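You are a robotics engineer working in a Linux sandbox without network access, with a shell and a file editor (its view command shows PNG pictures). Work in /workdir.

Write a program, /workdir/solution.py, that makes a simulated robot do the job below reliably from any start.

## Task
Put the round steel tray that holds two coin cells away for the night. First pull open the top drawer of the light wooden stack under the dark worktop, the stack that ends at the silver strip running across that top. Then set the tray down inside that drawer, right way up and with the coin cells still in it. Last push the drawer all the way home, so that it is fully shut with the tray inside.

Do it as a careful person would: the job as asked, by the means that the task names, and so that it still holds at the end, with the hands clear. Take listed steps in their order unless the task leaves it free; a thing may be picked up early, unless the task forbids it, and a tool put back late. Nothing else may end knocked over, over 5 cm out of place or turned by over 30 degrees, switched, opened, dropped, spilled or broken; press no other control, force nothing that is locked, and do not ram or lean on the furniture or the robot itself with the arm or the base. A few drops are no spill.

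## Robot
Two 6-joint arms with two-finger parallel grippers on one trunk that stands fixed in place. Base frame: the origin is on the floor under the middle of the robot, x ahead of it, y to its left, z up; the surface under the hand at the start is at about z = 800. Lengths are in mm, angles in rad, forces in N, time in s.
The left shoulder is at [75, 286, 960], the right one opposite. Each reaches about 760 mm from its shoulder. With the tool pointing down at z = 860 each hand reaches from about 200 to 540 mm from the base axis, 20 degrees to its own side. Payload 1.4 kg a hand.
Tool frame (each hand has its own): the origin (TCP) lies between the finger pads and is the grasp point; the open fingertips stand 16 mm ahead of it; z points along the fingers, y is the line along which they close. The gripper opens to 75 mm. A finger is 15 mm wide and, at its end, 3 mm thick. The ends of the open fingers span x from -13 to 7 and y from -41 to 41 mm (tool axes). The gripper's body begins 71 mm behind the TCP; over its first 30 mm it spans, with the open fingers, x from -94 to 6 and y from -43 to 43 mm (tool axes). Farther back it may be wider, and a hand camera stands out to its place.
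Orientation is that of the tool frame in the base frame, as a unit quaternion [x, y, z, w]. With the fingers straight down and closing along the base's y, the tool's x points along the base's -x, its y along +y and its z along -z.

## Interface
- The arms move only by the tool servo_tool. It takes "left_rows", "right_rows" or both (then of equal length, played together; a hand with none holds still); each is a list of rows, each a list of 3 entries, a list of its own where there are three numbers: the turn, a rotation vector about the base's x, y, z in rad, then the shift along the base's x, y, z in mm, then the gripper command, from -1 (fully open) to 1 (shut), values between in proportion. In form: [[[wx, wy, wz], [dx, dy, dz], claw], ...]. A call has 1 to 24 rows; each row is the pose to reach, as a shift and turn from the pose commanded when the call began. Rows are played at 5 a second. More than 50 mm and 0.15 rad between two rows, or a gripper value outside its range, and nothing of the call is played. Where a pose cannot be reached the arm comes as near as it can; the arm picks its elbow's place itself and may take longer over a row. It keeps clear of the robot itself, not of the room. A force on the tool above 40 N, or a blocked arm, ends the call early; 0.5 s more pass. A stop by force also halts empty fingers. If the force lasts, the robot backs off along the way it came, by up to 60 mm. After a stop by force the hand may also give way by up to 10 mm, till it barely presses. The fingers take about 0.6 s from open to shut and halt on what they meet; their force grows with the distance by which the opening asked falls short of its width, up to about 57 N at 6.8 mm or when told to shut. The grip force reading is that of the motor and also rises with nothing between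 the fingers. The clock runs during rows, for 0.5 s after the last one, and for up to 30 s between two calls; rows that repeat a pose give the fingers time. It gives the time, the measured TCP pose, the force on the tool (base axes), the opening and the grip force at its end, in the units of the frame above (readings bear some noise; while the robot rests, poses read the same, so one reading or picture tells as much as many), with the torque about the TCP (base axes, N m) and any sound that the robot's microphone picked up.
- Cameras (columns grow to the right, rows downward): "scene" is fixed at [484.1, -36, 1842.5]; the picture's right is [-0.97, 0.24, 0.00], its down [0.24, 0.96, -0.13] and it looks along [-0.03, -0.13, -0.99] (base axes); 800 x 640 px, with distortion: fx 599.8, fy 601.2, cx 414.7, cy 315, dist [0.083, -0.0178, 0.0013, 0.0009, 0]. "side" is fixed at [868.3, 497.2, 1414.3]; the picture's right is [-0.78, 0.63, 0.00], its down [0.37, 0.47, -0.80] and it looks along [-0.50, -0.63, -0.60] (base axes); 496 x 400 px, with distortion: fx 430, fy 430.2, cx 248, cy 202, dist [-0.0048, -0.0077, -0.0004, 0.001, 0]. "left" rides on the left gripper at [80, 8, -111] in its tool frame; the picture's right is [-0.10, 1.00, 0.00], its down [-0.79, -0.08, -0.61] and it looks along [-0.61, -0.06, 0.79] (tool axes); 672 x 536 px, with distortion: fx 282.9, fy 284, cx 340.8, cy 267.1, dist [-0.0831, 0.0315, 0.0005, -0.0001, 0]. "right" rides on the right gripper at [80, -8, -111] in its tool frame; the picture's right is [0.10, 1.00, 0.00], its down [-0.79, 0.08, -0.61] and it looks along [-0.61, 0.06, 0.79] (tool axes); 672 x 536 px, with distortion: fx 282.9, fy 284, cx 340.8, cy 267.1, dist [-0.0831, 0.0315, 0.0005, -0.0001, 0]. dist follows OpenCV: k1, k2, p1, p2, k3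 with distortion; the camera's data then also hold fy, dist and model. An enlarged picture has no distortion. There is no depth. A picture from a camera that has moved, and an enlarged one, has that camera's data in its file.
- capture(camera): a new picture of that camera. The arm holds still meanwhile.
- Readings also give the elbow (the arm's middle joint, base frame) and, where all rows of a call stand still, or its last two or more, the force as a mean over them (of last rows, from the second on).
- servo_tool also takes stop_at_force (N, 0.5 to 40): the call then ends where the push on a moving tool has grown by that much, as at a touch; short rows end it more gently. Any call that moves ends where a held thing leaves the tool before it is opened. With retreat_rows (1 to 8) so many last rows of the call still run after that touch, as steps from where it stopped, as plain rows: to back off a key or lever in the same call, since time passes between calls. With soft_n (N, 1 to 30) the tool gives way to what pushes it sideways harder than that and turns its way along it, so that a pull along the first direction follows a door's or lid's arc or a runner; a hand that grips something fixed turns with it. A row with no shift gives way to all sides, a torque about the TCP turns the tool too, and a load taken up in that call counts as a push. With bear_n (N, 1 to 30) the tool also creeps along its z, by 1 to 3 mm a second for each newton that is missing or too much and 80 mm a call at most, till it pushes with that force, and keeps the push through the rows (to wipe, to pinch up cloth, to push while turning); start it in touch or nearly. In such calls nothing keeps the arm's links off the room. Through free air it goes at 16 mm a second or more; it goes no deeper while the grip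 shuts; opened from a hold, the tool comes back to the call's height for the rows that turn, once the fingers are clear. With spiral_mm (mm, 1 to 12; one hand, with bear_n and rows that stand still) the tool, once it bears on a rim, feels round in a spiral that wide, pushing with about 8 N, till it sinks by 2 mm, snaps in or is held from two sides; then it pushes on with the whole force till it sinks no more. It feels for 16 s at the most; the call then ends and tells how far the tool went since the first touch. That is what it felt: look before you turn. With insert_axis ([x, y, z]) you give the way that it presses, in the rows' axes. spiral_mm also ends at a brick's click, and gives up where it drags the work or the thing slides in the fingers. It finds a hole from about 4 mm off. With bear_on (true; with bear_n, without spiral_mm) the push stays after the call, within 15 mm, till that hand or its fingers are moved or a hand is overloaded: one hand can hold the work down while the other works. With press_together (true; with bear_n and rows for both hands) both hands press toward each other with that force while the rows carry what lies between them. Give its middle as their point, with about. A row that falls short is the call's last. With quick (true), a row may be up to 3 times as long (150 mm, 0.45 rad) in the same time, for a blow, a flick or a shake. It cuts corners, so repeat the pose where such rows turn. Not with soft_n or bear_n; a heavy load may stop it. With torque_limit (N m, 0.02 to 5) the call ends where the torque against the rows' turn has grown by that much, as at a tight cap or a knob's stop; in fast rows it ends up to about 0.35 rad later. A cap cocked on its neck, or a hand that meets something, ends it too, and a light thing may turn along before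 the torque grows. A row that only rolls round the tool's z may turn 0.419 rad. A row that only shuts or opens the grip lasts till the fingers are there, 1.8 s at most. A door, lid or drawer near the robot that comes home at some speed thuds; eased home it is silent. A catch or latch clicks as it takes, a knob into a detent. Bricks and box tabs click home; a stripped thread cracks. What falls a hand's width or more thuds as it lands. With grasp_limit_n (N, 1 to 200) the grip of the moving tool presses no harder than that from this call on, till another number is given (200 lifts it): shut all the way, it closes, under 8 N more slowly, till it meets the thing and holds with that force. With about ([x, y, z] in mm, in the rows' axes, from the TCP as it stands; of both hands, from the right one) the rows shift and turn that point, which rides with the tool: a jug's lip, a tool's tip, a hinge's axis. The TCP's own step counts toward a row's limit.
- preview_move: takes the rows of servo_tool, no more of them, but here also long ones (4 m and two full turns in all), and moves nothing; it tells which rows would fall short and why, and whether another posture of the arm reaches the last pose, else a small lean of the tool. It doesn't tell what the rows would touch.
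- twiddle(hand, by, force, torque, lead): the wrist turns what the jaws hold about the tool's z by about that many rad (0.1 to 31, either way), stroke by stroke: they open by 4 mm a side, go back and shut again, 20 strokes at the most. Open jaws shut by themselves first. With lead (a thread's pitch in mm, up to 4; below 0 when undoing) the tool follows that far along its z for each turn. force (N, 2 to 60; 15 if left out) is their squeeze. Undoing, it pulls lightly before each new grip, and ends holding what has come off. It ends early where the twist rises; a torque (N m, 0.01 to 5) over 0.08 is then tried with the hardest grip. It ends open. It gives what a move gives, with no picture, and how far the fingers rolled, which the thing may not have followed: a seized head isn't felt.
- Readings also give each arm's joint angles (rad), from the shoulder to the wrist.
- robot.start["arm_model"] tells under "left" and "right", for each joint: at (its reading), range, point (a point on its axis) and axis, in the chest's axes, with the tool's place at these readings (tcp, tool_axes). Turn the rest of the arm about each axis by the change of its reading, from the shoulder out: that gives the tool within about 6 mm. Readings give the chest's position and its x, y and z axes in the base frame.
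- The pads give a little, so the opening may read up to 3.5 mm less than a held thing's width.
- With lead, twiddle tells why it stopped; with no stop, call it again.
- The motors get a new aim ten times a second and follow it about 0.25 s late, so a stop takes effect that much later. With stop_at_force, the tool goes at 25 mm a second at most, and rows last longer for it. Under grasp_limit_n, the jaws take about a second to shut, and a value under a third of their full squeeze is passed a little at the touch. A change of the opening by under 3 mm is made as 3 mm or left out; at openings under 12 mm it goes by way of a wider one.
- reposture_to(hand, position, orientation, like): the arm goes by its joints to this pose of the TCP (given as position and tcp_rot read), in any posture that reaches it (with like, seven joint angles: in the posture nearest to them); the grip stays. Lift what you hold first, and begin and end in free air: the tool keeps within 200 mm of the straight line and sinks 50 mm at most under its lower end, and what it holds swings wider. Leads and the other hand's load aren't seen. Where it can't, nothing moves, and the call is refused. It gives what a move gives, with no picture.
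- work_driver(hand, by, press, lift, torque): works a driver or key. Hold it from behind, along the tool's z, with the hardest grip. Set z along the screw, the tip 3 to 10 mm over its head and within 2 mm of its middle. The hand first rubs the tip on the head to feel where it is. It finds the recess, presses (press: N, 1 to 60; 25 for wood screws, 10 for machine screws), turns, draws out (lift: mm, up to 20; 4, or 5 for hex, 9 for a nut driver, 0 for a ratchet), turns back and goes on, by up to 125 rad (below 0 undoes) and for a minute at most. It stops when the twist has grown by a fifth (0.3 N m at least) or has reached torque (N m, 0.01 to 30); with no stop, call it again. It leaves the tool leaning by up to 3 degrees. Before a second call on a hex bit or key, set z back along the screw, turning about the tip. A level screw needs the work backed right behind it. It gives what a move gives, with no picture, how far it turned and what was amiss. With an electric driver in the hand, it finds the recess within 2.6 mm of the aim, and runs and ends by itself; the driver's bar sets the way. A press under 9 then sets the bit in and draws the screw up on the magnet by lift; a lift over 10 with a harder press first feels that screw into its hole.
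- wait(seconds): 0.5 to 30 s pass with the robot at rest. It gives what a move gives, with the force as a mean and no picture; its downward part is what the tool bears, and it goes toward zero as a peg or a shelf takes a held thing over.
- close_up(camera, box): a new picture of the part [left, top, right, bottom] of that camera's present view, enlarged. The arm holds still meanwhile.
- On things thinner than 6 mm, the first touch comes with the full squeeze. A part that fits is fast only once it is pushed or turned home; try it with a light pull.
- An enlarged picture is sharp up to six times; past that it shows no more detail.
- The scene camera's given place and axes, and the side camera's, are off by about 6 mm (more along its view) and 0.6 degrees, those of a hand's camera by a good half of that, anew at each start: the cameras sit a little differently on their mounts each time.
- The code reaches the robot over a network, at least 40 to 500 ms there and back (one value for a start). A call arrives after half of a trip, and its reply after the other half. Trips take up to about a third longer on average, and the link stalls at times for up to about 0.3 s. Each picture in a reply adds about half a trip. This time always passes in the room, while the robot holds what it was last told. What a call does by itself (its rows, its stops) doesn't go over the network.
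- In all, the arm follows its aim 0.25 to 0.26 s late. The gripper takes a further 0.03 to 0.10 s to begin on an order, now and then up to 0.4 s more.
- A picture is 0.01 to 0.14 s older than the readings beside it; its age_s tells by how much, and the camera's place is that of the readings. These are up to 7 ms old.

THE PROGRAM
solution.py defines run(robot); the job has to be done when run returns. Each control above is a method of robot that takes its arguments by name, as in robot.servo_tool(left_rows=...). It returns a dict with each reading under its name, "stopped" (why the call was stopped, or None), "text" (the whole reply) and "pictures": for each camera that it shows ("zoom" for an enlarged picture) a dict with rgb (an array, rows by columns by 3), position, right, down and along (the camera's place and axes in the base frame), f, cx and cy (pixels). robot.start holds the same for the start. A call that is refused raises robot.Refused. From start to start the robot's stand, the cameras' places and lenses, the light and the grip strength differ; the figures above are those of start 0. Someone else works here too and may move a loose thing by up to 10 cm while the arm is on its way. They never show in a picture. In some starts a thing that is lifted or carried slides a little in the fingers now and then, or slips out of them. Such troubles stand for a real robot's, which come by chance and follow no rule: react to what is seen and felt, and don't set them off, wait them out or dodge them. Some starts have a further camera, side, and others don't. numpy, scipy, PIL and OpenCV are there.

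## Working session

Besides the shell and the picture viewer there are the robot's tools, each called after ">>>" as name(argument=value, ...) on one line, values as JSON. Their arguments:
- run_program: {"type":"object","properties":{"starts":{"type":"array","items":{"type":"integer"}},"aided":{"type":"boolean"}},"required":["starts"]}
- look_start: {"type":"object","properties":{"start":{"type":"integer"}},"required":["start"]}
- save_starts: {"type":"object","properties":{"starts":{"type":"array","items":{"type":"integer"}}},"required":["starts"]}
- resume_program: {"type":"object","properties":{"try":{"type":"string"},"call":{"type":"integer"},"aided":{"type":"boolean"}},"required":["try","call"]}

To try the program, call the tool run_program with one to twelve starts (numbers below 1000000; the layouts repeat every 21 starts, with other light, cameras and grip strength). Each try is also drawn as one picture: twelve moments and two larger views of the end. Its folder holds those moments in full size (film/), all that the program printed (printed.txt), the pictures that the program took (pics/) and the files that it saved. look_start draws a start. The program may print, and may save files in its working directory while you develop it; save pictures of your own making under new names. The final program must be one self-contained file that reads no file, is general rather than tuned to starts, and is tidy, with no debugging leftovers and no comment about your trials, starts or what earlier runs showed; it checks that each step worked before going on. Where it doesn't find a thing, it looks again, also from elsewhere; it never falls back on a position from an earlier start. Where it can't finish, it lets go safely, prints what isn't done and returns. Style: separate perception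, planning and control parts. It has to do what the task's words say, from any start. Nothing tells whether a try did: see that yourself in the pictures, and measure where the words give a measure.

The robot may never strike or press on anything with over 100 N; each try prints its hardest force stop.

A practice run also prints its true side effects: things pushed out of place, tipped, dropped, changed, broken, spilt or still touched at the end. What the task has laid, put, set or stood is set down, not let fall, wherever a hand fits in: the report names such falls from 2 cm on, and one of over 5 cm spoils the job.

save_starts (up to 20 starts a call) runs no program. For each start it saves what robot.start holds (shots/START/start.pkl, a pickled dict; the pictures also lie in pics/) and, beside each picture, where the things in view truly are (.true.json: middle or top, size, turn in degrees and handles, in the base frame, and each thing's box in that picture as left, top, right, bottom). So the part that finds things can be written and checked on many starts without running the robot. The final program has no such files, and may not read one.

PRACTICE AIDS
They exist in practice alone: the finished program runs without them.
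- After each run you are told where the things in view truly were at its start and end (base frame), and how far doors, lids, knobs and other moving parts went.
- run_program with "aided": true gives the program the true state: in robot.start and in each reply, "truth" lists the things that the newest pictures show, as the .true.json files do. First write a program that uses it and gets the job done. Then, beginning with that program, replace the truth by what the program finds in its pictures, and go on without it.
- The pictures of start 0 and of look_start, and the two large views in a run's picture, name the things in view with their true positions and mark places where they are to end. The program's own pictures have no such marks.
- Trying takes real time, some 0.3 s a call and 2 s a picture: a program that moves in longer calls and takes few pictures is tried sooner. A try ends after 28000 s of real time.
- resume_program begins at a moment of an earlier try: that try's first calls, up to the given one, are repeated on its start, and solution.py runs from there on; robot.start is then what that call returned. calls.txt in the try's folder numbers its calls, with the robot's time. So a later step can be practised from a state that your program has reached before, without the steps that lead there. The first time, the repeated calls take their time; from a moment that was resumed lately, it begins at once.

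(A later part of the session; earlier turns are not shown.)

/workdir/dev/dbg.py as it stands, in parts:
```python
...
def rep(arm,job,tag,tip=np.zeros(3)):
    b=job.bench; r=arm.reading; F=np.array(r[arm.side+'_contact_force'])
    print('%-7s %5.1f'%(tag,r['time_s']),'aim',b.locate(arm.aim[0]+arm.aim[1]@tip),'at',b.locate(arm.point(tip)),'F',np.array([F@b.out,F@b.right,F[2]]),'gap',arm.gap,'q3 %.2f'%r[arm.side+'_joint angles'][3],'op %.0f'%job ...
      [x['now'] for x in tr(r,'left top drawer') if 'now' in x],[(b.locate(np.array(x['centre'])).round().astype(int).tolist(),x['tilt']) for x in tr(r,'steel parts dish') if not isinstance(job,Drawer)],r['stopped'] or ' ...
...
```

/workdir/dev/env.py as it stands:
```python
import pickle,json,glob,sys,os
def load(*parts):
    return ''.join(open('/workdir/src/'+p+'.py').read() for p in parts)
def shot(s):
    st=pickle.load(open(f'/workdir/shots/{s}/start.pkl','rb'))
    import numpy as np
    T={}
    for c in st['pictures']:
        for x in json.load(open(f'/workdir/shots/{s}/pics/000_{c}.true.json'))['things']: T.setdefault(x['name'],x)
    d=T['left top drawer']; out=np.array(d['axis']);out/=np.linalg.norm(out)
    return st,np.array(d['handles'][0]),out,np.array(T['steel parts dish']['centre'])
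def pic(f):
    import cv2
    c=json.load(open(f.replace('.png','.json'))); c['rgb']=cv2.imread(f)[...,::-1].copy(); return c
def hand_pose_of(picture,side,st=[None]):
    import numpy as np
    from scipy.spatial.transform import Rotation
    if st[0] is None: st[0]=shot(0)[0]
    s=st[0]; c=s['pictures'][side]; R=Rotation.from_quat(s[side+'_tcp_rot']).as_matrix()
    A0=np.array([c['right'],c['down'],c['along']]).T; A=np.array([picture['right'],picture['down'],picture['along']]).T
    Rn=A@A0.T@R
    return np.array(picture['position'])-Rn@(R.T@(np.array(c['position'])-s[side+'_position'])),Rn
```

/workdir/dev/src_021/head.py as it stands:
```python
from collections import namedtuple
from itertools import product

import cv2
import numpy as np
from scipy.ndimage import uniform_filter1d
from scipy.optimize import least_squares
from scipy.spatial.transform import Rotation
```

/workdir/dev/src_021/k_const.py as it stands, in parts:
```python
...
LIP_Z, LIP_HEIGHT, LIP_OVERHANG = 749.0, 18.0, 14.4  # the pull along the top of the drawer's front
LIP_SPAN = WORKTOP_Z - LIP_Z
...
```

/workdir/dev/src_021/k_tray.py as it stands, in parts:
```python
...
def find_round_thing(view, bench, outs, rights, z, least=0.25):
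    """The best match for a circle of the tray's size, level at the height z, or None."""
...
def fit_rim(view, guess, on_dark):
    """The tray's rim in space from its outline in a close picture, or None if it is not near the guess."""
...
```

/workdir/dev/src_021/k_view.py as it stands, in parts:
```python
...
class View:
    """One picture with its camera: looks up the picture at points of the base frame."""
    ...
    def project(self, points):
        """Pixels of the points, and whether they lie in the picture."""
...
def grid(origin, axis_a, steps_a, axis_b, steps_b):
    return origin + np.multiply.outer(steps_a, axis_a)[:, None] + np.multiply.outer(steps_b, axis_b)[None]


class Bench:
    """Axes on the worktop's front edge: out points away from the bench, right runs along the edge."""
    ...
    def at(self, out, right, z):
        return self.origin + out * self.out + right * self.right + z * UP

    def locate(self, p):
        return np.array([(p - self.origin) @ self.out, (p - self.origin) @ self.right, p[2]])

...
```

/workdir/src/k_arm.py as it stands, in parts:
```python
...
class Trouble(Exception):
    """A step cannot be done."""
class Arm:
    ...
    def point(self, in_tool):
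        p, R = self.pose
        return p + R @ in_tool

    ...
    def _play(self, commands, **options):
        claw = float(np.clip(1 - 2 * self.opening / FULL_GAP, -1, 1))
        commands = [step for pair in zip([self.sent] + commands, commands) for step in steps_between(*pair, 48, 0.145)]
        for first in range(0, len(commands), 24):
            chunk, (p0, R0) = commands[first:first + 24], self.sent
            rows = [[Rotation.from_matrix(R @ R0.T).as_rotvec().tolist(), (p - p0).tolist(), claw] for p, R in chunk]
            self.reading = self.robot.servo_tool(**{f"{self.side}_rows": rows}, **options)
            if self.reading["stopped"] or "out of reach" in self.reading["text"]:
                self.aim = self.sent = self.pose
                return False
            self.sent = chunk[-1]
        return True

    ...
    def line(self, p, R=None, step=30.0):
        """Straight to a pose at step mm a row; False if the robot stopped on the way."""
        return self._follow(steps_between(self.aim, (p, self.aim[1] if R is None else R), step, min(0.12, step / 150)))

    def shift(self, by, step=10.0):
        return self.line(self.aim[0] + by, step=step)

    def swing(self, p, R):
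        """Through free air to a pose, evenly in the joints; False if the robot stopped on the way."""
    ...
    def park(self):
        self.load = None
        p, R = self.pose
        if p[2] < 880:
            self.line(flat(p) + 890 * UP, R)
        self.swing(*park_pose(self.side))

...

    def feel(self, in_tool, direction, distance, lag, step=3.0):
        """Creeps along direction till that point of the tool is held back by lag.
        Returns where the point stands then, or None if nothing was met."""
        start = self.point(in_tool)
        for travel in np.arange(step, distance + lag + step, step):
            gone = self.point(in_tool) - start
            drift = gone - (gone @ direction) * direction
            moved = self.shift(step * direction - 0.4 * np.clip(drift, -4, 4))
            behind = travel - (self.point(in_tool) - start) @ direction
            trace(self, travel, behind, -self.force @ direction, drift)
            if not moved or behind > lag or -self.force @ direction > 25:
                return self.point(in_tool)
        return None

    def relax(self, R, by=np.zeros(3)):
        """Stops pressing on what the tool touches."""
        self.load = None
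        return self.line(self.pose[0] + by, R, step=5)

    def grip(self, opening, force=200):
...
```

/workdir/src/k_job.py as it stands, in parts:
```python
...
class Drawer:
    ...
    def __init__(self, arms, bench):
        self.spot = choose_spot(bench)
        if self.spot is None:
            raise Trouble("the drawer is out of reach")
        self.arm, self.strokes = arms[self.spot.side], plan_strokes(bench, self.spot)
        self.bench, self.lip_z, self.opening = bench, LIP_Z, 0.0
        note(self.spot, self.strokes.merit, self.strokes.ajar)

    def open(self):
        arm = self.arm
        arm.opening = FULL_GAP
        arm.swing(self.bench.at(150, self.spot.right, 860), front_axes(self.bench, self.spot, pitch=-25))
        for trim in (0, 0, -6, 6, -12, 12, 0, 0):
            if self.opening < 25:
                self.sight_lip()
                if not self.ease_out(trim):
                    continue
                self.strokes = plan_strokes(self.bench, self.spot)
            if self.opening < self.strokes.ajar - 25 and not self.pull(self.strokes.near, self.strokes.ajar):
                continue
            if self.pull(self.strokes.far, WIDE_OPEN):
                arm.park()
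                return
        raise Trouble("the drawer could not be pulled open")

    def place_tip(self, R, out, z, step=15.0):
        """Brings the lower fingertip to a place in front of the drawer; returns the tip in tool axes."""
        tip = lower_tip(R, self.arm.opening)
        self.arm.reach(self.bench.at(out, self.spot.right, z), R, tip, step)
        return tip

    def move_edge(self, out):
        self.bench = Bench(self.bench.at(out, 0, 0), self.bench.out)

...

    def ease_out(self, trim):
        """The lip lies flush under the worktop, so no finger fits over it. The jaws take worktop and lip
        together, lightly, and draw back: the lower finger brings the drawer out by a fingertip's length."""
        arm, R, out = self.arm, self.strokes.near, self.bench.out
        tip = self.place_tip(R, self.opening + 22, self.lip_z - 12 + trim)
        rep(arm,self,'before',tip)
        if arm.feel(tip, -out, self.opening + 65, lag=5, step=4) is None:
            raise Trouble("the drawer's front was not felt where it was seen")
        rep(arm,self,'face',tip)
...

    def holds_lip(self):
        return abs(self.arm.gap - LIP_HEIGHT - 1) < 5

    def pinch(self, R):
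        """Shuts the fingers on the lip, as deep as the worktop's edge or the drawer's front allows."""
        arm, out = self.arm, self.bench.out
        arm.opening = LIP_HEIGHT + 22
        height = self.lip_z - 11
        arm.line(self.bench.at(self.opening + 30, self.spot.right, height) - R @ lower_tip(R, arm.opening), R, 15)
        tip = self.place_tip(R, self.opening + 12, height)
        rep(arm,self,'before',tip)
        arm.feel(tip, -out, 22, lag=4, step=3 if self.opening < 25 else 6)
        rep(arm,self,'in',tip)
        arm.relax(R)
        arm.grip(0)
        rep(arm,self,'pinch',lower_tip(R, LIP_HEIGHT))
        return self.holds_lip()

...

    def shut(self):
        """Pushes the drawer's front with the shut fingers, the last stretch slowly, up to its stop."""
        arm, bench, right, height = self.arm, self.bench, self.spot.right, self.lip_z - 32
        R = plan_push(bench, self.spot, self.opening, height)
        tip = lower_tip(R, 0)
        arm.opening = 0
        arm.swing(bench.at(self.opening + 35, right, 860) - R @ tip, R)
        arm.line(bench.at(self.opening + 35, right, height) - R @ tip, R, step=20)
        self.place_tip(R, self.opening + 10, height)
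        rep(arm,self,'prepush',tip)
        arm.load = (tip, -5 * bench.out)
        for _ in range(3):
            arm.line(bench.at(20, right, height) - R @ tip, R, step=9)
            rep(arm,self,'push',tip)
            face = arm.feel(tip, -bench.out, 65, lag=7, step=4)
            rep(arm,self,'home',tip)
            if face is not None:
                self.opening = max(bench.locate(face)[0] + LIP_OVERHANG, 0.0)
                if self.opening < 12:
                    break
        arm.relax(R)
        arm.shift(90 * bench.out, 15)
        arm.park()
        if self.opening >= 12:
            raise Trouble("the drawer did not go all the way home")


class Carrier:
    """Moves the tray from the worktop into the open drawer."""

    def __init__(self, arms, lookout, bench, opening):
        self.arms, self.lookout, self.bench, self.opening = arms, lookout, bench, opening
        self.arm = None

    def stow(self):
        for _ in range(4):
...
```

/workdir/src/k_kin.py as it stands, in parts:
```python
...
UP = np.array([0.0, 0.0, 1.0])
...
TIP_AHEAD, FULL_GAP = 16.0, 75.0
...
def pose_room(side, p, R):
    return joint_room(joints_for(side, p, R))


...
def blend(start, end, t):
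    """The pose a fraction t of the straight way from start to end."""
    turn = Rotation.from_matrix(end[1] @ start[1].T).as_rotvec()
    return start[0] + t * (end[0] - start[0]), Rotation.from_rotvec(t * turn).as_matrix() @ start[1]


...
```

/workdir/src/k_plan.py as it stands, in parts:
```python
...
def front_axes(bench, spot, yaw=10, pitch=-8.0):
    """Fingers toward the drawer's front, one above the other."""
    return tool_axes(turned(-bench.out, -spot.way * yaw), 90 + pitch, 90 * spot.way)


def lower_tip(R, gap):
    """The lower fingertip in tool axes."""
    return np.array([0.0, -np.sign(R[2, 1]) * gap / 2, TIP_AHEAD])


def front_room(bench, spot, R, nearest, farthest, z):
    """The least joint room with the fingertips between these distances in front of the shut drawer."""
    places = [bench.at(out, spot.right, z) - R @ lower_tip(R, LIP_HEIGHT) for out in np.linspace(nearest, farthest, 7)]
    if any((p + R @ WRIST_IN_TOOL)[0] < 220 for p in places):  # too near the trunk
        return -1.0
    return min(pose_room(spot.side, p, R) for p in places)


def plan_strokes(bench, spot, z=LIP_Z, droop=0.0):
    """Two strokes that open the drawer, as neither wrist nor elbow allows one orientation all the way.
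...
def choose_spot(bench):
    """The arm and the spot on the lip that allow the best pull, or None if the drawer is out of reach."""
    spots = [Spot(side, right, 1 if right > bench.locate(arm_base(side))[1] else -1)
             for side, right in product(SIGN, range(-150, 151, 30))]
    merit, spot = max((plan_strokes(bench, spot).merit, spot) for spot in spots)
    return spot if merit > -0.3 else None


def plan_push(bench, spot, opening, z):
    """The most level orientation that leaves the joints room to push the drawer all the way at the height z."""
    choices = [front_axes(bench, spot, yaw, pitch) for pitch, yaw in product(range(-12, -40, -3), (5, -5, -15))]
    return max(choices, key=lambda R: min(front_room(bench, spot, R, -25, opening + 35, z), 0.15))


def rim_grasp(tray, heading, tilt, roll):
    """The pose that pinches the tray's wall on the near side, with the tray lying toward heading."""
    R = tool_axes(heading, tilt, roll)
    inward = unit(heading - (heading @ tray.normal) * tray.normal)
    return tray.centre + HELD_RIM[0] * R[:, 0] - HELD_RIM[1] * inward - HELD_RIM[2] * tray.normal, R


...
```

```bash
cd /workdir; python3 - <<'EOF'
s=open('src/head.py').read()
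s="import re\n"+s
open('src/head.py','w').write(s)

s=open('src/k_arm.py').read()
s=s.replace('''            if self.reading["stopped"] or "out of reach" in self.reading["text"]:
                self.aim = self.sent = self.pose
                return False
''','''            short = re.search(r"row (\\d+): .*short by ([\\d.]+) mm", self.reading["text"])
            if self.reading["stopped"] or short:
                self.aim = self.sent = self.pose
                if not self.reading["stopped"] and float(short[2]) < 2:  # that row's place was still reached
                    self.sent = chunk[int(short[1]) - 1]
                return False
''')
s=s.replace("def feel(self, in_tool, direction, distance, lag, step=3.0):","def feel(self, in_tool, direction, distance, lag, step=3.0, rows=1):")
s=s.replace("moved = self.shift(step * direction - 0.4 * np.clip(drift, -4, 4))","""nudge = step * direction - 0.4 * np.clip(drift, -4, 4)
            moved = self.shift(nudge, np.linalg.norm(nudge) / (rows - 0.1))""")
s=s.replace("-self.force @ direction > 25","-self.force @ direction > 23")
open('src/k_arm.py','w').write(s)

s=open('src/k_plan.py').read()
a=s.index("def plan_push"); b=s.index("def rim_grasp")
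s=s[:a]+'''def plan_push(bench, spot, nearest, farthest, z):
    """The most level orientation that leaves the joints ample room for pushing along this stretch."""
    choices = [front_axes(bench, spot, yaw, pitch) for pitch, yaw in product(range(-12, -34, -3), (5, -5, 15, -15))]
    return max(choices, key=lambda R: min(front_room(bench, spot, R, nearest, farthest, z), 0.4))


'''+s[b:]
open('src/k_plan.py','w').write(s)

s=open('src/k_job.py').read()
s=s.replace("self.bench, self.lip_z, self.opening = bench, LIP_Z, 0.0","""self.bench, self.lip_z, self.opening = bench, LIP_Z, 0.0
        self.droop = 0.0  # degrees by which the fingers point lower than they read""")
s=s.replace("""                self.strokes = plan_strokes(self.bench, self.spot)
""","""                self.strokes = plan_strokes(self.bench, self.spot, self.lip_z, self.droop)
""")
a=s.index("    def ease_out"); b=s.index("    def holds_lip")
s=s[:a]+'''    def clamp(self, R, trim):
        """Takes the worktop's edge and the lip together, lightly; returns the levelled orientation or None."""
        arm = self.arm
        tip = self.place_tip(R, self.opening + 22, self.lip_z - 12 + trim)
        rep(arm,self,'before',tip)
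        if arm.feel(tip, -self.bench.out, self.opening + 65, lag=4, step=3.5) is None:
            raise Trouble("the drawer's front was not felt where it was seen")
        rep(arm,self,'face',tip)
        self.opening = 0.0
        arm.relax(R)
        arm.grip(0, 28)
        tip = lower_tip(R, LIP_SPAN)
        rep(arm,self,'clamp',tip)
        if abs(arm.gap - LIP_SPAN) > 7:
            return None
        slope = 3 * (arm.gap - LIP_SPAN + 0.7)  # sloping fingers stay farther apart, and would slide off the lip
        if slope > 2:
            self.droop = min(self.droop + slope, 12)
            R = front_axes(self.bench, self.spot, pitch=self.droop - 8)
            arm.line(arm.point(tip) - self.bench.out - R @ tip, R, step=4)
            rep(arm,self,'level',tip)
        return R

    def ease_out(self, trim):
        """The lip lies flush under the worktop, so no finger fits over it. Drawing back from the clamp,
        the upper finger slides on the worktop and the lower one brings the drawer out by a fingertip."""
        arm, out = self.arm, self.bench.out
        R = self.clamp(self.strokes.near, trim)
        if R is not None:
            tip = lower_tip(R, LIP_SPAN)
            start = arm.point(tip)
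            self.move_edge(self.bench.locate(start)[0] + LIP_OVERHANG)
            self.lip_z = start[2]
            for lead in (14, 6, 4, 3, 3, 3, 3, 3, 3):
                moved = arm.shift(lead * out, 2)
                drawn = (arm.point(tip) - start) @ out
                rep(arm,self,'draw',tip)
                if not moved or drawn > 14 or arm.gap < LIP_SPAN - 6:
                    break
            self.opening = float(np.clip(drawn - 4, 0, LIP_OVERHANG))
            arm.relax(R)
        arm.grip(FULL_GAP)
        arm.shift(35 * out)
        rep(arm,self,'eased',lower_tip(self.strokes.near,FULL_GAP))
        return self.opening > 4

'''+s[b:]
s=s.replace("""                if not self.ease_out(trim):
                    continue
                self.strokes = plan_strokes(self.bench, self.spot, self.lip_z, self.droop)
""","""                eased = self.ease_out(trim)
                self.strokes = plan_strokes(self.bench, self.spot, self.lip_z, self.droop)
                if not eased:
                    continue
""")
s=s.replace("arm.feel(tip, -out, 22, lag=4, step=3 if self.opening < 25 else 6)","arm.feel(tip, -out, 22, lag=3, step=2.5 if self.opening < 25 else 6)")
a=s.index("    def shut"); b=s.index("class Carrier")
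s=s[:a]+'''    def shut(self):
        """Pushes the drawer's front with the shut fingers, the last stretch slowly, till it goes no further."""
        arm, bench, right, height = self.arm, self.bench, self.spot.right, self.lip_z - 32
        first = plan_push(bench, self.spot, self.opening - 60, self.opening + 35, height)
        last = plan_push(bench, self.spot, -25, 60, height)
        tip = lower_tip(first, 0)
        arm.opening = 0
        arm.swing(bench.at(self.opening + 35, right, 860) - first @ tip, first)
        arm.line(bench.at(self.opening + 35, right, height) - first @ tip, first, step=20)
        self.place_tip(first, self.opening + 10, height)
        rep(arm,self,'prepush',tip)
        stops = [np.inf]
        for _ in range(4):
            arm.load = (tip, -5 * bench.out)
            if bench.locate(arm.point(tip))[0] > 25:
                arm.line(bench.at(12, right, height) - last @ tip, last, step=9)
            rep(arm,self,'push',tip)
            face = arm.feel(tip, -bench.out, 55, lag=4, step=2.5, rows=2)
            rep(arm,self,'home',tip)
            arm.relax(last, 2 * bench.out)
            stops.append(np.inf if face is None else bench.locate(face)[0] + LIP_OVERHANG)
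            if stops[-1] < 12 and stops[-2] - stops[-1] < 2:
                self.opening = 0.0
                break
        arm.shift(90 * bench.out, 15)
        arm.park()
        if self.opening > 0:
            raise Trouble("the drawer did not go all the way home")


'''+s[b:]
open('src/k_job.py','w').write(s)
EOF
cat > dev/t_plan3.py <<'EOF'
import sys,time; sys.path.insert(0,'/workdir/dev')
from env import *
DBG=[]
def note(*a): print(*a)
exec(load('head','k_const','k_kin','k_view','k_tray','k_plan'))
def ang(R,b): return round(np.degrees(np.arcsin(R[2,2]))),round(np.degrees(np.arctan2(R[:,2]@b.right,-R[:,2]@b.out)))
for s in (0,1,2):
    st,H,out,dish=shot(s)
    spot=choose_spot(Bench(H+2*out,out))
    for d in (-20,0,20):
        b=Bench(H+(2+d)*out,out); L=[]
        for z in (690,717,745):
            A=plan_push(b,spot,280,375,z); B=plan_push(b,spot,-25,60,z); tip=lower_tip(A,0)
            pa,pb=(b.at(350,spot.right,z)-A@tip,A),(b.at(12,spot.right,z)-B@tip,B)
            L.append((z,ang(A,b),ang(B,b),round(float(front_room(b,spot,A,280,375,z)),2),round(float(min(pose_room(spot.side,*blend(pa,pb,t)) for t in np.linspace(0,1,20))),2),round(float(front_room(b,spot,B,-25,60,z)),2)))
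        print(s,d,L)
EOF
python3 dev/t_plan3.py; sh dev/build.sh
```

```text
0 -20 [(690, (-21, 15), (-18, -15), 0.4, 0.37, 0.08), (717, (-21, 15), (-18, -15), 0.4, 0.41, 0.23), (745, (-21, 5), (-15, -15), 0.45, 0.29, 0.35)]
0 0 [(690, (-24, 5), (-18, -15), 0.44, 0.26, 0.35), (717, (-24, 5), (-15, -15), 0.49, 0.27, 0.45), (745, (-21, 5), (-12, -15), 0.45, 0.22, 0.41)]
0 20 [(690, (-24, 5), (-18, -15), 0.44, 0.22, 0.45), (717, (-24, 5), (-15, -5), 0.48, 0.3, 0.48), (745, (-21, 5), (-12, -5), 0.43, 0.25, 0.42)]
1 -20 [(690, (-21, 5), (-18, 15), 0.46, 0.38, 0.12), (717, (-18, 5), (-18, 15), 0.42, 0.35, 0.26), (745, (-18, 5), (-15, 15), 0.42, 0.36, 0.37)]
1 0 [(690, (-21, 5), (-18, 15), 0.43, 0.37, 0.35), (717, (-21, 5), (-12, 15), 0.43, 0.32, 0.44), (745, (-21, 5), (-12, 15), 0.43, 0.36, 0.46)]
1 20 [(690, (-24, 5), (-15, 15), 0.44, 0.35, 0.44), (717, (-24, 5), (-12, 5), 0.44, 0.44, 0.41), (745, (-24, 5), (-12, 5), 0.44, 0.48, 0.51)]
2 -20 [(690, (-24, 5), (-15, -5), 0.44, 0.25, 0.42), (717, (-24, 5), (-15, -5), 0.46, 0.29, 0.45), (745, (-21, 5), (-12, 5), 0.41, 0.32, 0.46)]
2 0 [(690, (-24, 5), (-12, 5), 0.43, 0.28, 0.4), (717, (-24, 5), (-12, 5), 0.43, 0.32, 0.43), (745, (-24, 5), (-12, 5), 0.43, 0.37, 0.46)]
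2 20 [(690, (-24, 5), (-15, 5), 0.4, 0.3, 0.44), (717, (-24, 5), (-12, 15), 0.4, 0.42, 0.45), (745, (-24, 5), (-12, 15), 0.4, 0.43, 0.55)]
```

>>> run_program(starts=[1,12,0,21,7,10,15,17], aided=true)

```text
start 1: the program ran to its end; ended at 192 s after 146 calls; force stops 0; side effects: none; picture: runs/025_start1/film.png
truly, at the start (base frame, mm): left top drawer middle [720.0, 156.0, 635.0], slid to 0.0 (shut 0.0, open 360.0); steel parts dish middle [672.0, 177.0, 815.0], turned -45.0 degrees; 480 GB drive middle [498.0, 654.0, 805.0], turned -41.0 degrees; 8 GB memory module middle [417.0, 728.0, 803.0], turned -51.0 degrees; far left top drawer middle [390.0, 486.0, 635.0], slid to 0.0 (shut 0.0, open 360.0); antistatic pad middle [523.0, 679.0, 801.0], turned -45.0 degrees; used 120 GB drive middle [587.0, 580.0, 805.0], turned 41.0 degrees; laptop battery pack middle [557.0, 741.0, 811.0], turned -43.0 degrees
truly, at the end (base frame, mm): left top drawer middle [720.0, 156.0, 635.0], slid to -0.0 (shut 0.0, open 360.0); steel parts dish middle [740.0, 160.0, 605.0], turned -82.0 degrees; 8 GB memory module middle [417.0, 728.0, 803.0], turned -51.0 degrees; 480 GB drive middle [498.0, 654.0, 805.0], turned -41.0 degrees; far left top drawer middle [390.0, 486.0, 635.0], slid to 0.0 (shut 0.0, open 360.0); antistatic pad middle [523.0, 679.0, 801.0], turned -45.0 degrees; used 120 GB drive middle [587.0, 580.0, 805.0], turned 41.0 degrees
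truly, parts that move: left top drawer slides from 0 (shut) to 360 (open) mm: 0 at the start, 0 to 339.3 on the way, -0 at the end; far left top drawer slides from 0 (shut) to 360 (open) mm: 0 at the start, 0 to 0 on the way, 0 at the end; left second drawer slides from 0 (shut) to 360 (open) mm: 0 at the start, 0 to 0 on the way, 0 at the end
    ! right 175.2  | ['heard: thud']

start 12: the program ran to its end; ended at 183 s after 140 calls; force stops 0; side effects: none; picture: runs/025_start12/film.png
truly, at the start (base frame, mm): left top drawer middle [720.0, 156.0, 635.0], slid to 0.0 (shut 0.0, open 360.0); steel parts dish middle [672.0, 177.0, 815.0], turned -45.0 degrees; 480 GB drive middle [499.0, 654.0, 805.0], turned -41.0 degrees; 8 GB memory module middle [417.0, 728.0, 803.0], turned -51.0 degrees; far left top drawer middle [391.0, 485.0, 635.0], slid to 0.0 (shut 0.0, open 360.0); antistatic pad middle [523.0, 679.0, 801.0], turned -45.0 degrees; used 120 GB drive middle [587.0, 580.0, 805.0], turned 41.0 degrees; laptop battery pack middle [557.0, 741.0, 811.0], turned -43.0 degrees
truly, at the end (base frame, mm): left top drawer middle [720.0, 156.0, 635.0], slid to -0.0 (shut 0.0, open 360.0); steel parts dish middle [751.0, 150.0, 605.0], turned -73.0 degrees; 8 GB memory module middle [417.0, 728.0, 803.0], turned -51.0 degrees; 480 GB drive middle [499.0, 654.0, 805.0], turned -41.0 degrees; far left top drawer middle [391.0, 485.0, 635.0], slid to 0.0 (shut 0.0, open 360.0); antistatic pad middle [523.0, 679.0, 801.0], turned -45.0 degrees; used 120 GB drive middle [587.0, 580.0, 805.0], turned 41.0 degrees; laptop battery pack middle [557.0, 741.0, 811.0], turned -43.0 degrees
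truly, parts that move: left top drawer slides from 0 (shut) to 360 (open) mm: 0 at the start, 0 to 340.2 on the way, -0 at the end; far left top drawer slides from 0 (shut) to 360 (open) mm: 0 at the start, 0 to 0 on the way, 0 at the end; left second drawer slides from 0 (shut) to 360 (open) mm: 0 at the start, 0 to 0 on the way, 0 at the end

start 0: the program ran to its end; ended at 195 s after 140 calls; force stops 0; side effects: none; picture: runs/025_start0/film.png
truly, at the start (base frame, mm): left top drawer middle [687.0, -260.0, 635.0], slid to 0.0 (shut 0.0, open 360.0); steel parts dish middle [707.0, -212.0, 815.0], turned -135.0 degrees; cooling fan middle [370.0, -826.0, 814.0], turned to -0.0 degrees (shut 0.0, open 360.0); usb board middle [516.0, -762.0, 803.0], turned 84.0 degrees
truly, at the end (base frame, mm): left top drawer middle [687.0, -260.0, 635.0], slid to -0.0 (shut 0.0, open 360.0); steel parts dish middle [693.0, -270.0, 605.0], turned -93.0 degrees; cooling fan middle [370.0, -826.0, 814.0], turned to -0.0 degrees (shut 0.0, open 360.0)
truly, parts that move: left top drawer slides from 0 (shut) to 360 (open) mm: 0 at the start, 0 to 336.2 on the way, -0 at the end; cooling fan turns from 0 (shut) to 360 (open) degrees: -0 at the start, -0 to -0 on the way, -0 at the end; far left top drawer slides from 0 (shut) to 360 (open) mm: 0 at the start, 0 to 0 on the way, 0 at the end; left second drawer slides from 0 (shut) to 360 (open) mm: 0 at the start, 0 to 0 on the way, 0 at the end; old laptop lid turns from 0 (shut) to 130 (open) degrees: -0 at the start, -0 to -0 on the way, -0 at the end
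    ! left 179.5  | ['heard: thud']

start 21: the program ran to its end; ended at 177 s after 138 calls; force stops 1, the hardest at 40 N; side effects: none; picture: runs/025_start21/film.png
truly, at the start (base frame, mm): left top drawer middle [687.0, -260.0, 635.0], slid to 0.0 (shut 0.0, open 360.0); steel parts dish middle [707.0, -212.0, 815.0], turned -135.0 degrees; cooling fan middle [370.0, -826.0, 814.0], turned to -0.0 degrees (shut 0.0, open 360.0)
truly, at the end (base frame, mm): left top drawer middle [687.0, -260.0, 635.0], slid to -0.0 (shut 0.0, open 360.0); steel parts dish middle [706.0, -278.0, 605.0], turned -101.0 degrees; cooling fan middle [370.0, -826.0, 814.0], turned to -0.0 degrees (shut 0.0, open 360.0)
truly, parts that move: left top drawer slides from 0 (shut) to 360 (open) mm: 0 at the start, 0 to 342.1 on the way, -0 at the end; cooling fan turns from 0 (shut) to 360 (open) degrees: -0 at the start, -0 to -0 on the way, -0 at the end; far left top drawer slides from 0 (shut) to 360 (open) mm: 0 at the start, 0 to 0 on the way, 0 at the end; left second drawer slides from 0 (shut) to 360 (open) mm: 0 at the start, 0 to 0 on the way, 0 at the end; old laptop lid turns from 0 (shut) to 130 (open) degrees: -0 at the start, -0 to -0 on the way, -0 at the end
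    ! left 82.6  | ["left hand out of reach, approached as far as the arm can: row 1 (row 1: the arm can't take that pose from this posture; short by 0.0 mm and 0.052 rad)"]
    ! left 161.9 stopped in row 2 (left hand): the force on the tool passed its limit at 40 N (the readings | []

start 7: the program ran to its end; ended at 184 s after 145 calls; force stops 0; side effects: none; picture: runs/025_start7/film.png
truly, at the start (base frame, mm): left top drawer middle [720.0, 156.0, 635.0], slid to 0.0 (shut 0.0, open 360.0); steel parts dish middle [672.0, 177.0, 815.0], turned -45.0 degrees; 480 GB drive middle [499.0, 654.0, 805.0], turned -41.0 degrees; 8 GB memory module middle [417.0, 728.0, 803.0], turned -51.0 degrees; far left top drawer middle [391.0, 485.0, 635.0], slid to 0.0 (shut 0.0, open 360.0); antistatic pad middle [523.0, 679.0, 801.0], turned -45.0 degrees; used 120 GB drive middle [587.0, 580.0, 805.0], turned 41.0 degrees; laptop battery pack middle [557.0, 741.0, 811.0], turned -43.0 degrees
truly, at the end (base frame, mm): left top drawer middle [720.0, 156.0, 635.0], slid to -0.0 (shut 0.0, open 360.0); steel parts dish middle [735.0, 157.0, 605.0], turned -77.0 degrees; 8 GB memory module middle [417.0, 728.0, 803.0], turned -51.0 degrees; 480 GB drive middle [499.0, 654.0, 805.0], turned -41.0 degrees; far left top drawer middle [391.0, 485.0, 635.0], slid to 0.0 (shut 0.0, open 360.0); antistatic pad middle [523.0, 679.0, 801.0], turned -45.0 degrees; used 120 GB drive middle [587.0, 580.0, 805.0], turned 41.0 degrees
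truly, parts that move: left top drawer slides from 0 (shut) to 360 (open) mm: 0 at the start, 0 to 337.3 on the way, -0 at the end; far left top drawer slides from 0 (shut) to 360 (open) mm: 0 at the start, 0 to 0 on the way, 0 at the end; left second drawer slides from 0 (shut) to 360 (open) mm: 0 at the start, 0 to 0 on the way, 0 at the end

start 10: the program ran to its end; ended at 125 s after 97 calls; force stops 0; side effects: none; picture: runs/025_start10/film.png
truly, at the start (base frame, mm): left top drawer middle [720.0, 156.0, 635.0], slid to 0.0 (shut 0.0, open 360.0); steel parts dish middle [672.0, 177.0, 815.0], turned -45.0 degrees; 480 GB drive middle [498.0, 654.0, 805.0], turned -41.0 degrees; 8 GB memory module middle [417.0, 728.0, 803.0], turned -51.0 degrees; far left top drawer middle [390.0, 486.0, 635.0], slid to 0.0 (shut 0.0, open 360.0); antistatic pad middle [523.0, 679.0, 801.0], turned -45.0 degrees; used 120 GB drive middle [587.0, 580.0, 805.0], turned 41.0 degrees; laptop battery pack middle [557.0, 741.0, 811.0], turned -43.0 degrees
truly, at the end (base frame, mm): left top drawer middle [480.0, -84.0, 635.0], slid to 339.7 (shut 0.0, open 360.0); steel parts dish middle [504.0, -97.0, 605.0], turned -78.0 degrees; left top drawer top [522.0, -41.0, 590.0], turned -45.0 degrees; coin cell middle [485.0, -91.0, 606.0], turned -59.0 degrees; coin cell middle [526.0, -103.0, 606.0], turned 27.0 degrees; plug charger middle [565.0, 2.0, 602.0], turned -25.0 degrees; used 256 GB drive middle [423.0, 30.0, 593.0], turned -49.0 degrees; computer mouse middle [657.0, -76.0, 609.0], turned -40.0 degrees; used 240 GB drive middle [353.0, -41.0, 593.0], turned -42.0 degrees; usb stick middle [593.0, 58.0, 594.0], turned -45.0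 degrees; 2 GB memory module middle [487.0, 93.0, 591.0], turned -45.0 degrees; usb stick middle [678.0, 30.0, 594.0], turned -45.0 degrees; usb stick middle [621.0, 86.0, 594.0], turned -45.0 degrees; 4 GB memory module middle [519.0, 125.0, 591.0], turned -45.0 degrees; 4 GB memory module middle [551.0, 157.0, 591.0], turned -45.0 degrees; left second drawer middle [717.0, 154.0, 408.0], slid to 0.0 (shut 0.0, open 360.0)
truly, parts that move: left top drawer slides from 0 (shut) to 360 (open) mm: 0 at the start, 0 to 339.7 on the way, 339.7 at the end; far left top drawer slides from 0 (shut) to 360 (open) mm: 0 at the start, 0 to 0 on the way, 0 at the end; left second drawer slides from 0 (shut) to 360 (open) mm: 0 at the start, 0 to 0 on the way, 0 at the end
    ! right 88.3  | ["right hand out of reach, approached as far as the arm can: row 1 (row 1: the arm can't take that pose from this posture; short by 0.0 mm and 0.105 rad)"]
    ! left 124.4 stopped in row 6 (left hand): the held thing left the tool; the commanded pose is now the  | []
Not done: lost

start 15: the program ran to its end; ended at 194 s after 139 calls; force stops 0; side effects: none; picture: runs/025_start15/film.png
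truly, at the start (base frame, mm): left top drawer middle [651.0, -225.0, 635.0], slid to 0.0 (shut 0.0, open 360.0); steel parts dish middle [672.0, -177.0, 815.0], turned -135.0 degrees; cooling fan middle [335.0, -791.0, 814.0], turned to -0.0 degrees (shut 0.0, open 360.0); usb board middle [480.0, -727.0, 803.0], turned 84.0 degrees; clock battery middle [433.0, -806.0, 819.0], turned -130.0 degrees; clock battery lead middle [425.0, -835.0, 818.0]
truly, at the end (base frame, mm): left top drawer middle [651.0, -225.0, 635.0], slid to -0.0 (shut 0.0, open 360.0); steel parts dish middle [664.0, -234.0, 605.0], turned -102.0 degrees; cooling fan middle [335.0, -791.0, 814.0], turned to -0.0 degrees (shut 0.0, open 360.0); usb board middle [480.0, -727.0, 803.0], turned 84.0 degrees; opened laptop middle [288.0, -897.0, 814.0], turned -130.0 degrees
truly, parts that move: left top drawer slides from 0 (shut) to 360 (open) mm: 0 at the start, 0 to 343.8 on the way, -0 at the end; cooling fan turns from 0 (shut) to 360 (open) degrees: -0 at the start, -0 to -0 on the way, -0 at the end; far left top drawer slides from 0 (shut) to 360 (open) mm: 0 at the start, 0 to 0 on the way, 0 at the end; left second drawer slides from 0 (shut) to 360 (open) mm: 0 at the start, 0 to 0 on the way, 0 at the end; old laptop lid turns from 0 (shut) to 130 (open) degrees: -0 at the start, -0 to -0 on the way, -0 at the end
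    ! left 176.4  | ['heard: thud']

start 17: the program ran to its end; ended at 245 s after 141 calls; force stops 0; side effects: none; picture: runs/025_start17/film.png
truly, at the start (base frame, mm): left top drawer middle [651.0, -225.0, 635.0], slid to 0.0 (shut 0.0, open 360.0); steel parts dish middle [672.0, -177.0, 815.0], turned -135.0 degrees; cooling fan middle [335.0, -791.0, 814.0], turned to -0.0 degrees (shut 0.0, open 360.0); usb board middle [480.0, -727.0, 803.0], turned 84.0 degrees; clock battery middle [434.0, -806.0, 819.0], turned -130.0 degrees; clock battery lead middle [425.0, -835.0, 818.0]; opened laptop middle [288.0, -897.0, 814.0], turned -130.0 degrees
truly, at the end (base frame, mm): left top drawer middle [651.0, -225.0, 635.0], slid to -0.0 (shut 0.0, open 360.0); steel parts dish middle [665.0, -264.0, 605.0], turned -100.0 degrees; cooling fan middle [335.0, -791.0, 814.0], turned to -0.0 degrees (shut 0.0, open 360.0); usb board middle [480.0, -727.0, 803.0], turned 84.0 degrees; clock battery middle [434.0, -806.0, 819.0], turned -130.0 degrees
truly, parts that move: left top drawer slides from 0 (shut) to 360 (open) mm: 0 at the start, 0 to 343.8 on the way, -0 at the end; cooling fan turns from 0 (shut) to 360 (open) degrees: -0 at the start, -0 to -0 on the way, -0 at the end; far left top drawer slides from 0 (shut) to 360 (open) mm: 0 at the start, 0 to 0 on the way, 0 at the end; left second drawer slides from 0 (shut) to 360 (open) mm: 0 at the start, 0 to 0 on the way, 0 at the end
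```

```bash
cd /workdir; sed -n '/candidate/,$p' runs/025_start10/log.txt | cut -c1-330 | grep -vE "^(left|right|chest)" ; tail -8 runs/025_start10/calls.txt; ls runs/025_start10/pics | tail -8; for s in 1 12 7 10; do grep -E "^(clamp|level|draw|eased|pinch)" runs/025_start$s/log.txt | awk '{printf "%s ",$1; for(i=1;i<=NF;i++){if($i=="gap")printf "%s ",$(i+1); if($i=="op")printf "%s; ",$(i+2)}}'; echo; done
```

```text
    # candidate [-162.  -50.  830.] 0.66696876
    # room 89.875984 27.0
    # sight [-162.  -74.  830.] 0.70850825 (([-161.3,  -76. ,  835.2]), (4.331276032065123))
sight   101.0 aim [-108.7 -142.5  968.1] at [-108.3 -143.6  967.7] F [-1.4 -0.4  0.2] gap 40.0 q3 1.02 op 337 [339.7] [([-166, -63, 815], 0)]  
    # sight [-167.3  -80.   835.2] 0.6507626 (([-168.2,  -76.8,  832. ]), (4.309280583985201))
sight   104.7 aim [-125.4 -140.2  892. ] at [-122.9 -139.6  891.9] F [-1.   0.4  0.5] gap 40.0 q3 1.21 op 337 [339.7] [([-166, -63, 815], 0)]  
    # sight [-170.2  -78.8  832. ] 0.6421112 (([-170.7,  -76.7,  830.8]), (3.9275286286907187))
sight   106.0 aim [-136.3 -132.1  864.2] at [-135.7 -131.   865.4] F [ 3.5 -6.   1.7] gap 40.0 q3 1.19 op 337 [339.7] [([-166, -63, 815], 0)]  
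at rim  109.4 aim [-147.4 -120.6  833.4] at [-145.1 -121.   830.7] F [ 3.5 -4.7 -0.5] gap 40.0 q3 1.12 op 337 [339.7] [([-166, -63, 815], 0)]  
closed  112.1 aim [-147.4 -120.6  833.4] at [-146.1 -117.7  832.9] F [ 3.1 -4.4  0.7] gap 3.8 q3 1.11 op 337 [339.7] [([-167, -63, 816], 2)]  
lift    113.8 aim [-146.1 -117.7  865.8] at [-144.5 -117.8  862. ] F [ 0.3 -1.1 -5.5] gap 3.8 q3 1.03 op 337 [339.7] [([-166, -66, 841], 2)]  
    # held (([ 6.3, -2.5,  2.7]), ([8.3, 3.4, 1.8]))
over    118.9 aim [145.4 -21.5 865.6] at [145.6 -23.6 865.5] F [-0.7 -7.2 -3.7] gap 3.5 q3 1.12 op 337 [339.7] [([151, 35, 841], 4)]  
    # held None
down    122.2 aim [144.3 -24.7 726.3] at [144.8 -22.6 730.1] F [ 0.6  3.5 -1.6] gap 3.5 q3 1.28 op 337 [339.7] [([151, 37, 706], 4)]  
    ! left 124.4 stopped in row 6 (left hand): the held thing left the tool; the commanded pose is now the  | []
down    124.4 aim [144.8   1.9 690.1] at [144.8   1.9 690.1] F [0.2 0.2 0.1] gap 0.0 q3 1.21 op 337 [339.7] [([147, 11, 605], 0)] stopped in row 6 (left hand): the held thing left the tool; the commanded pose is now the measured one 
    # held None
    # LOST time_s: 124.4
stopped in row 6 (left hand): the held thing left the tool; the commanded pose is now the measured one
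90 118.9 s servo_tool
91 119.0 s capture
92 121.3 s servo_tool
93 122.2 s servo_tool
94 124.4 s servo_tool
95 124.5 s capture
96 124.7 s capture
97 125.0 s capture
109_left.json
109_left.png
114_left.json
114_left.png
115_scene.json
115_scene.png
116_side.json
116_side.png
clamp 54.1 [-0.0]; level 50.0 [-0.0]; draw 49.6 [-0.0]; draw 49.6 [0.1]; draw 49.6 [1.7]; draw 49.6 [3.1]; draw 49.5 [5.3]; draw 49.5 [7.0]; draw 49.5 [9.2]; eased 75.0 [8.8]; pinch 18.0 [8.7]; pinch 20.7 [45.9]; 
clamp 53.0 [-0.0]; level 50.5 [-0.0]; draw 50.5 [0.5]; draw 50.6 [3.2]; draw 50.7 [6.2]; draw 50.8 [8.5]; draw 50.6 [10.5]; draw 50.7 [13.2]; eased 75.0 [10.7]; pinch 18.6 [10.7]; pinch 19.9 [70.6]; 
clamp 53.0 [-0.0]; level 50.1 [-0.0]; draw 49.9 [0.3]; draw 50.2 [0.7]; draw 50.2 [2.3]; draw 50.2 [3.7]; draw 50.2 [5.9]; draw 50.2 [8.0]; draw 50.2 [10.3]; eased 74.9 [9.5]; pinch 17.8 [9.4]; pinch 20.2 [43.9]; 
clamp 51.0 [-0.0]; level 51.0 [-0.0]; draw 50.8 [0.5]; draw 50.8 [1.7]; draw 50.8 [3.2]; draw 50.8 [5.1]; draw 50.8 [7.3]; draw 50.8 [9.8]; eased 75.1 [8.1]; pinch 18.3 [8.1]; pinch 18.8 [127.4]; 
```

View /workdir/runs/025_start10/film.png

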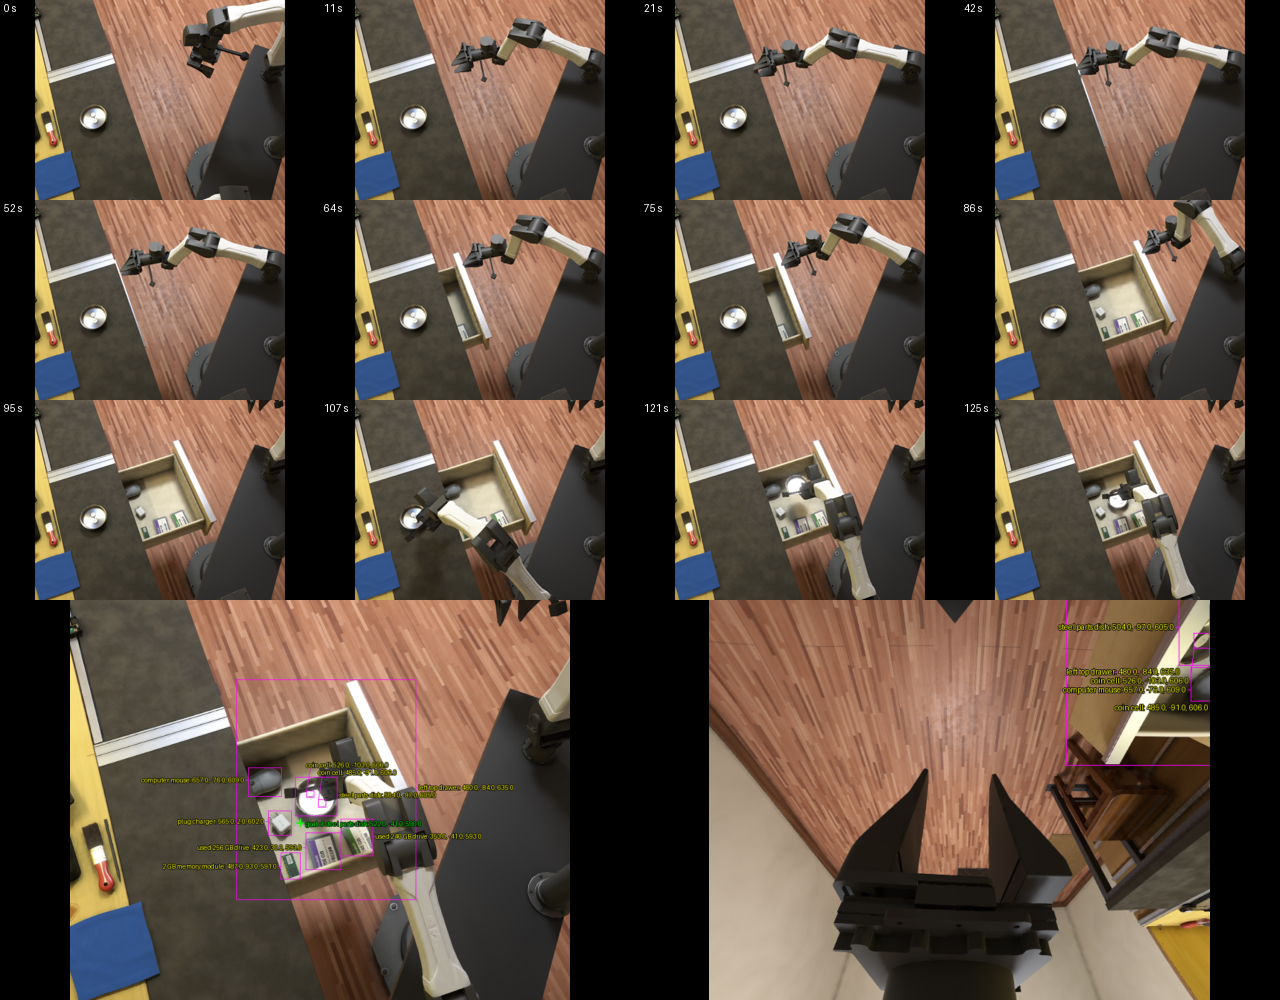

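```bash
cd /workdir; python3 - <<'EOF'
import sys; sys.path.insert(0,'/workdir/dev')
from env import *
DBG=[]
def note(*a): pass
exec(load('head','k_const','k_kin','k_view','k_lip','k_tray'))
import re
rows=[]
for run in ['025_start0','025_start1','025_start7','025_start12','025_start15','025_start17','025_start21','021_start3']:
    s=int(run.split('start')[1]); st,H,out,dish=shot(s); b=Bench(H+2*out,out); side='left' if out[1]<0 else 'right'
    fs=sorted(glob.glob(f'runs/{run}/pics/*_{side}.png'))[1:]
    col=[]
    for f,z,box in ((fs[0],830,((-300,0),(-200,200))),(fs[2],830,((-300,0),(-200,200))),(fs[-1],620,((60,240),(-100,100)))):
        P=pic(f); v=View(P,hand_pose_of(P,side),35)
        t=find_round_thing(v,b,*box,z); t2=fit_rim(v,t,z>700) or t
        r=np.arange(-66,66,0.6)
        px,_=v.project(grid(t2.centre-26*UP,b.out,r,b.right,r)); col.append(cv2.remap(np.ascontiguousarray(P['rgb'][...,::-1]),px.astype(np.float32),None,cv2.INTER_LINEAR))
    rows.append(np.vstack(col))
cv2.imwrite('pics/m.png',np.hstack(rows))
EOF
grep -h -m1 "^sight.*815\]" runs/02[1-5]_start*/log.txt | sed 's/.*op//' | tr '\n' ';'
```

```text
 339 [318.5] [([-160, -41, 815], 0)]  ; 340 [343.6] [([-171, -39, 815], 0)]  ; 339 [340.0] [([-162, -54, 815], 0)]  ; 339 [344.1] [([-149, -50, 815], 0)]  ; 341 [343.7] [([-164, -45, 815], 0)]  ; 340 [340.9] [([-160, -41, 815], 0)]  ; 341 [344.0] [([-179, -48, 815], 0)]  ; 340 [344.0] [([-171, -39, 815], 0)]  ; 341 [341.8] [([-146, -37, 815], 0)]  ; 334 [336.2] [([-160, -41, 815], 0)]  ; 339 [339.3] [([-158, -31, 815], 0)]  ; 337 [339.7] [([-166, -63, 815], 0)]  ; 337 [340.2] [([-167, -47, 815], 0)]  ; 339 [343.8] [([-145, -33, 815], 0)]  ; 340 [343.8] [([-149, -40, 815], 0)]  ; 341 [342.1] [([-146, -37, 815], 0)]  ; 339 [337.3] [([-153, -30, 815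], 0)]  ;
```

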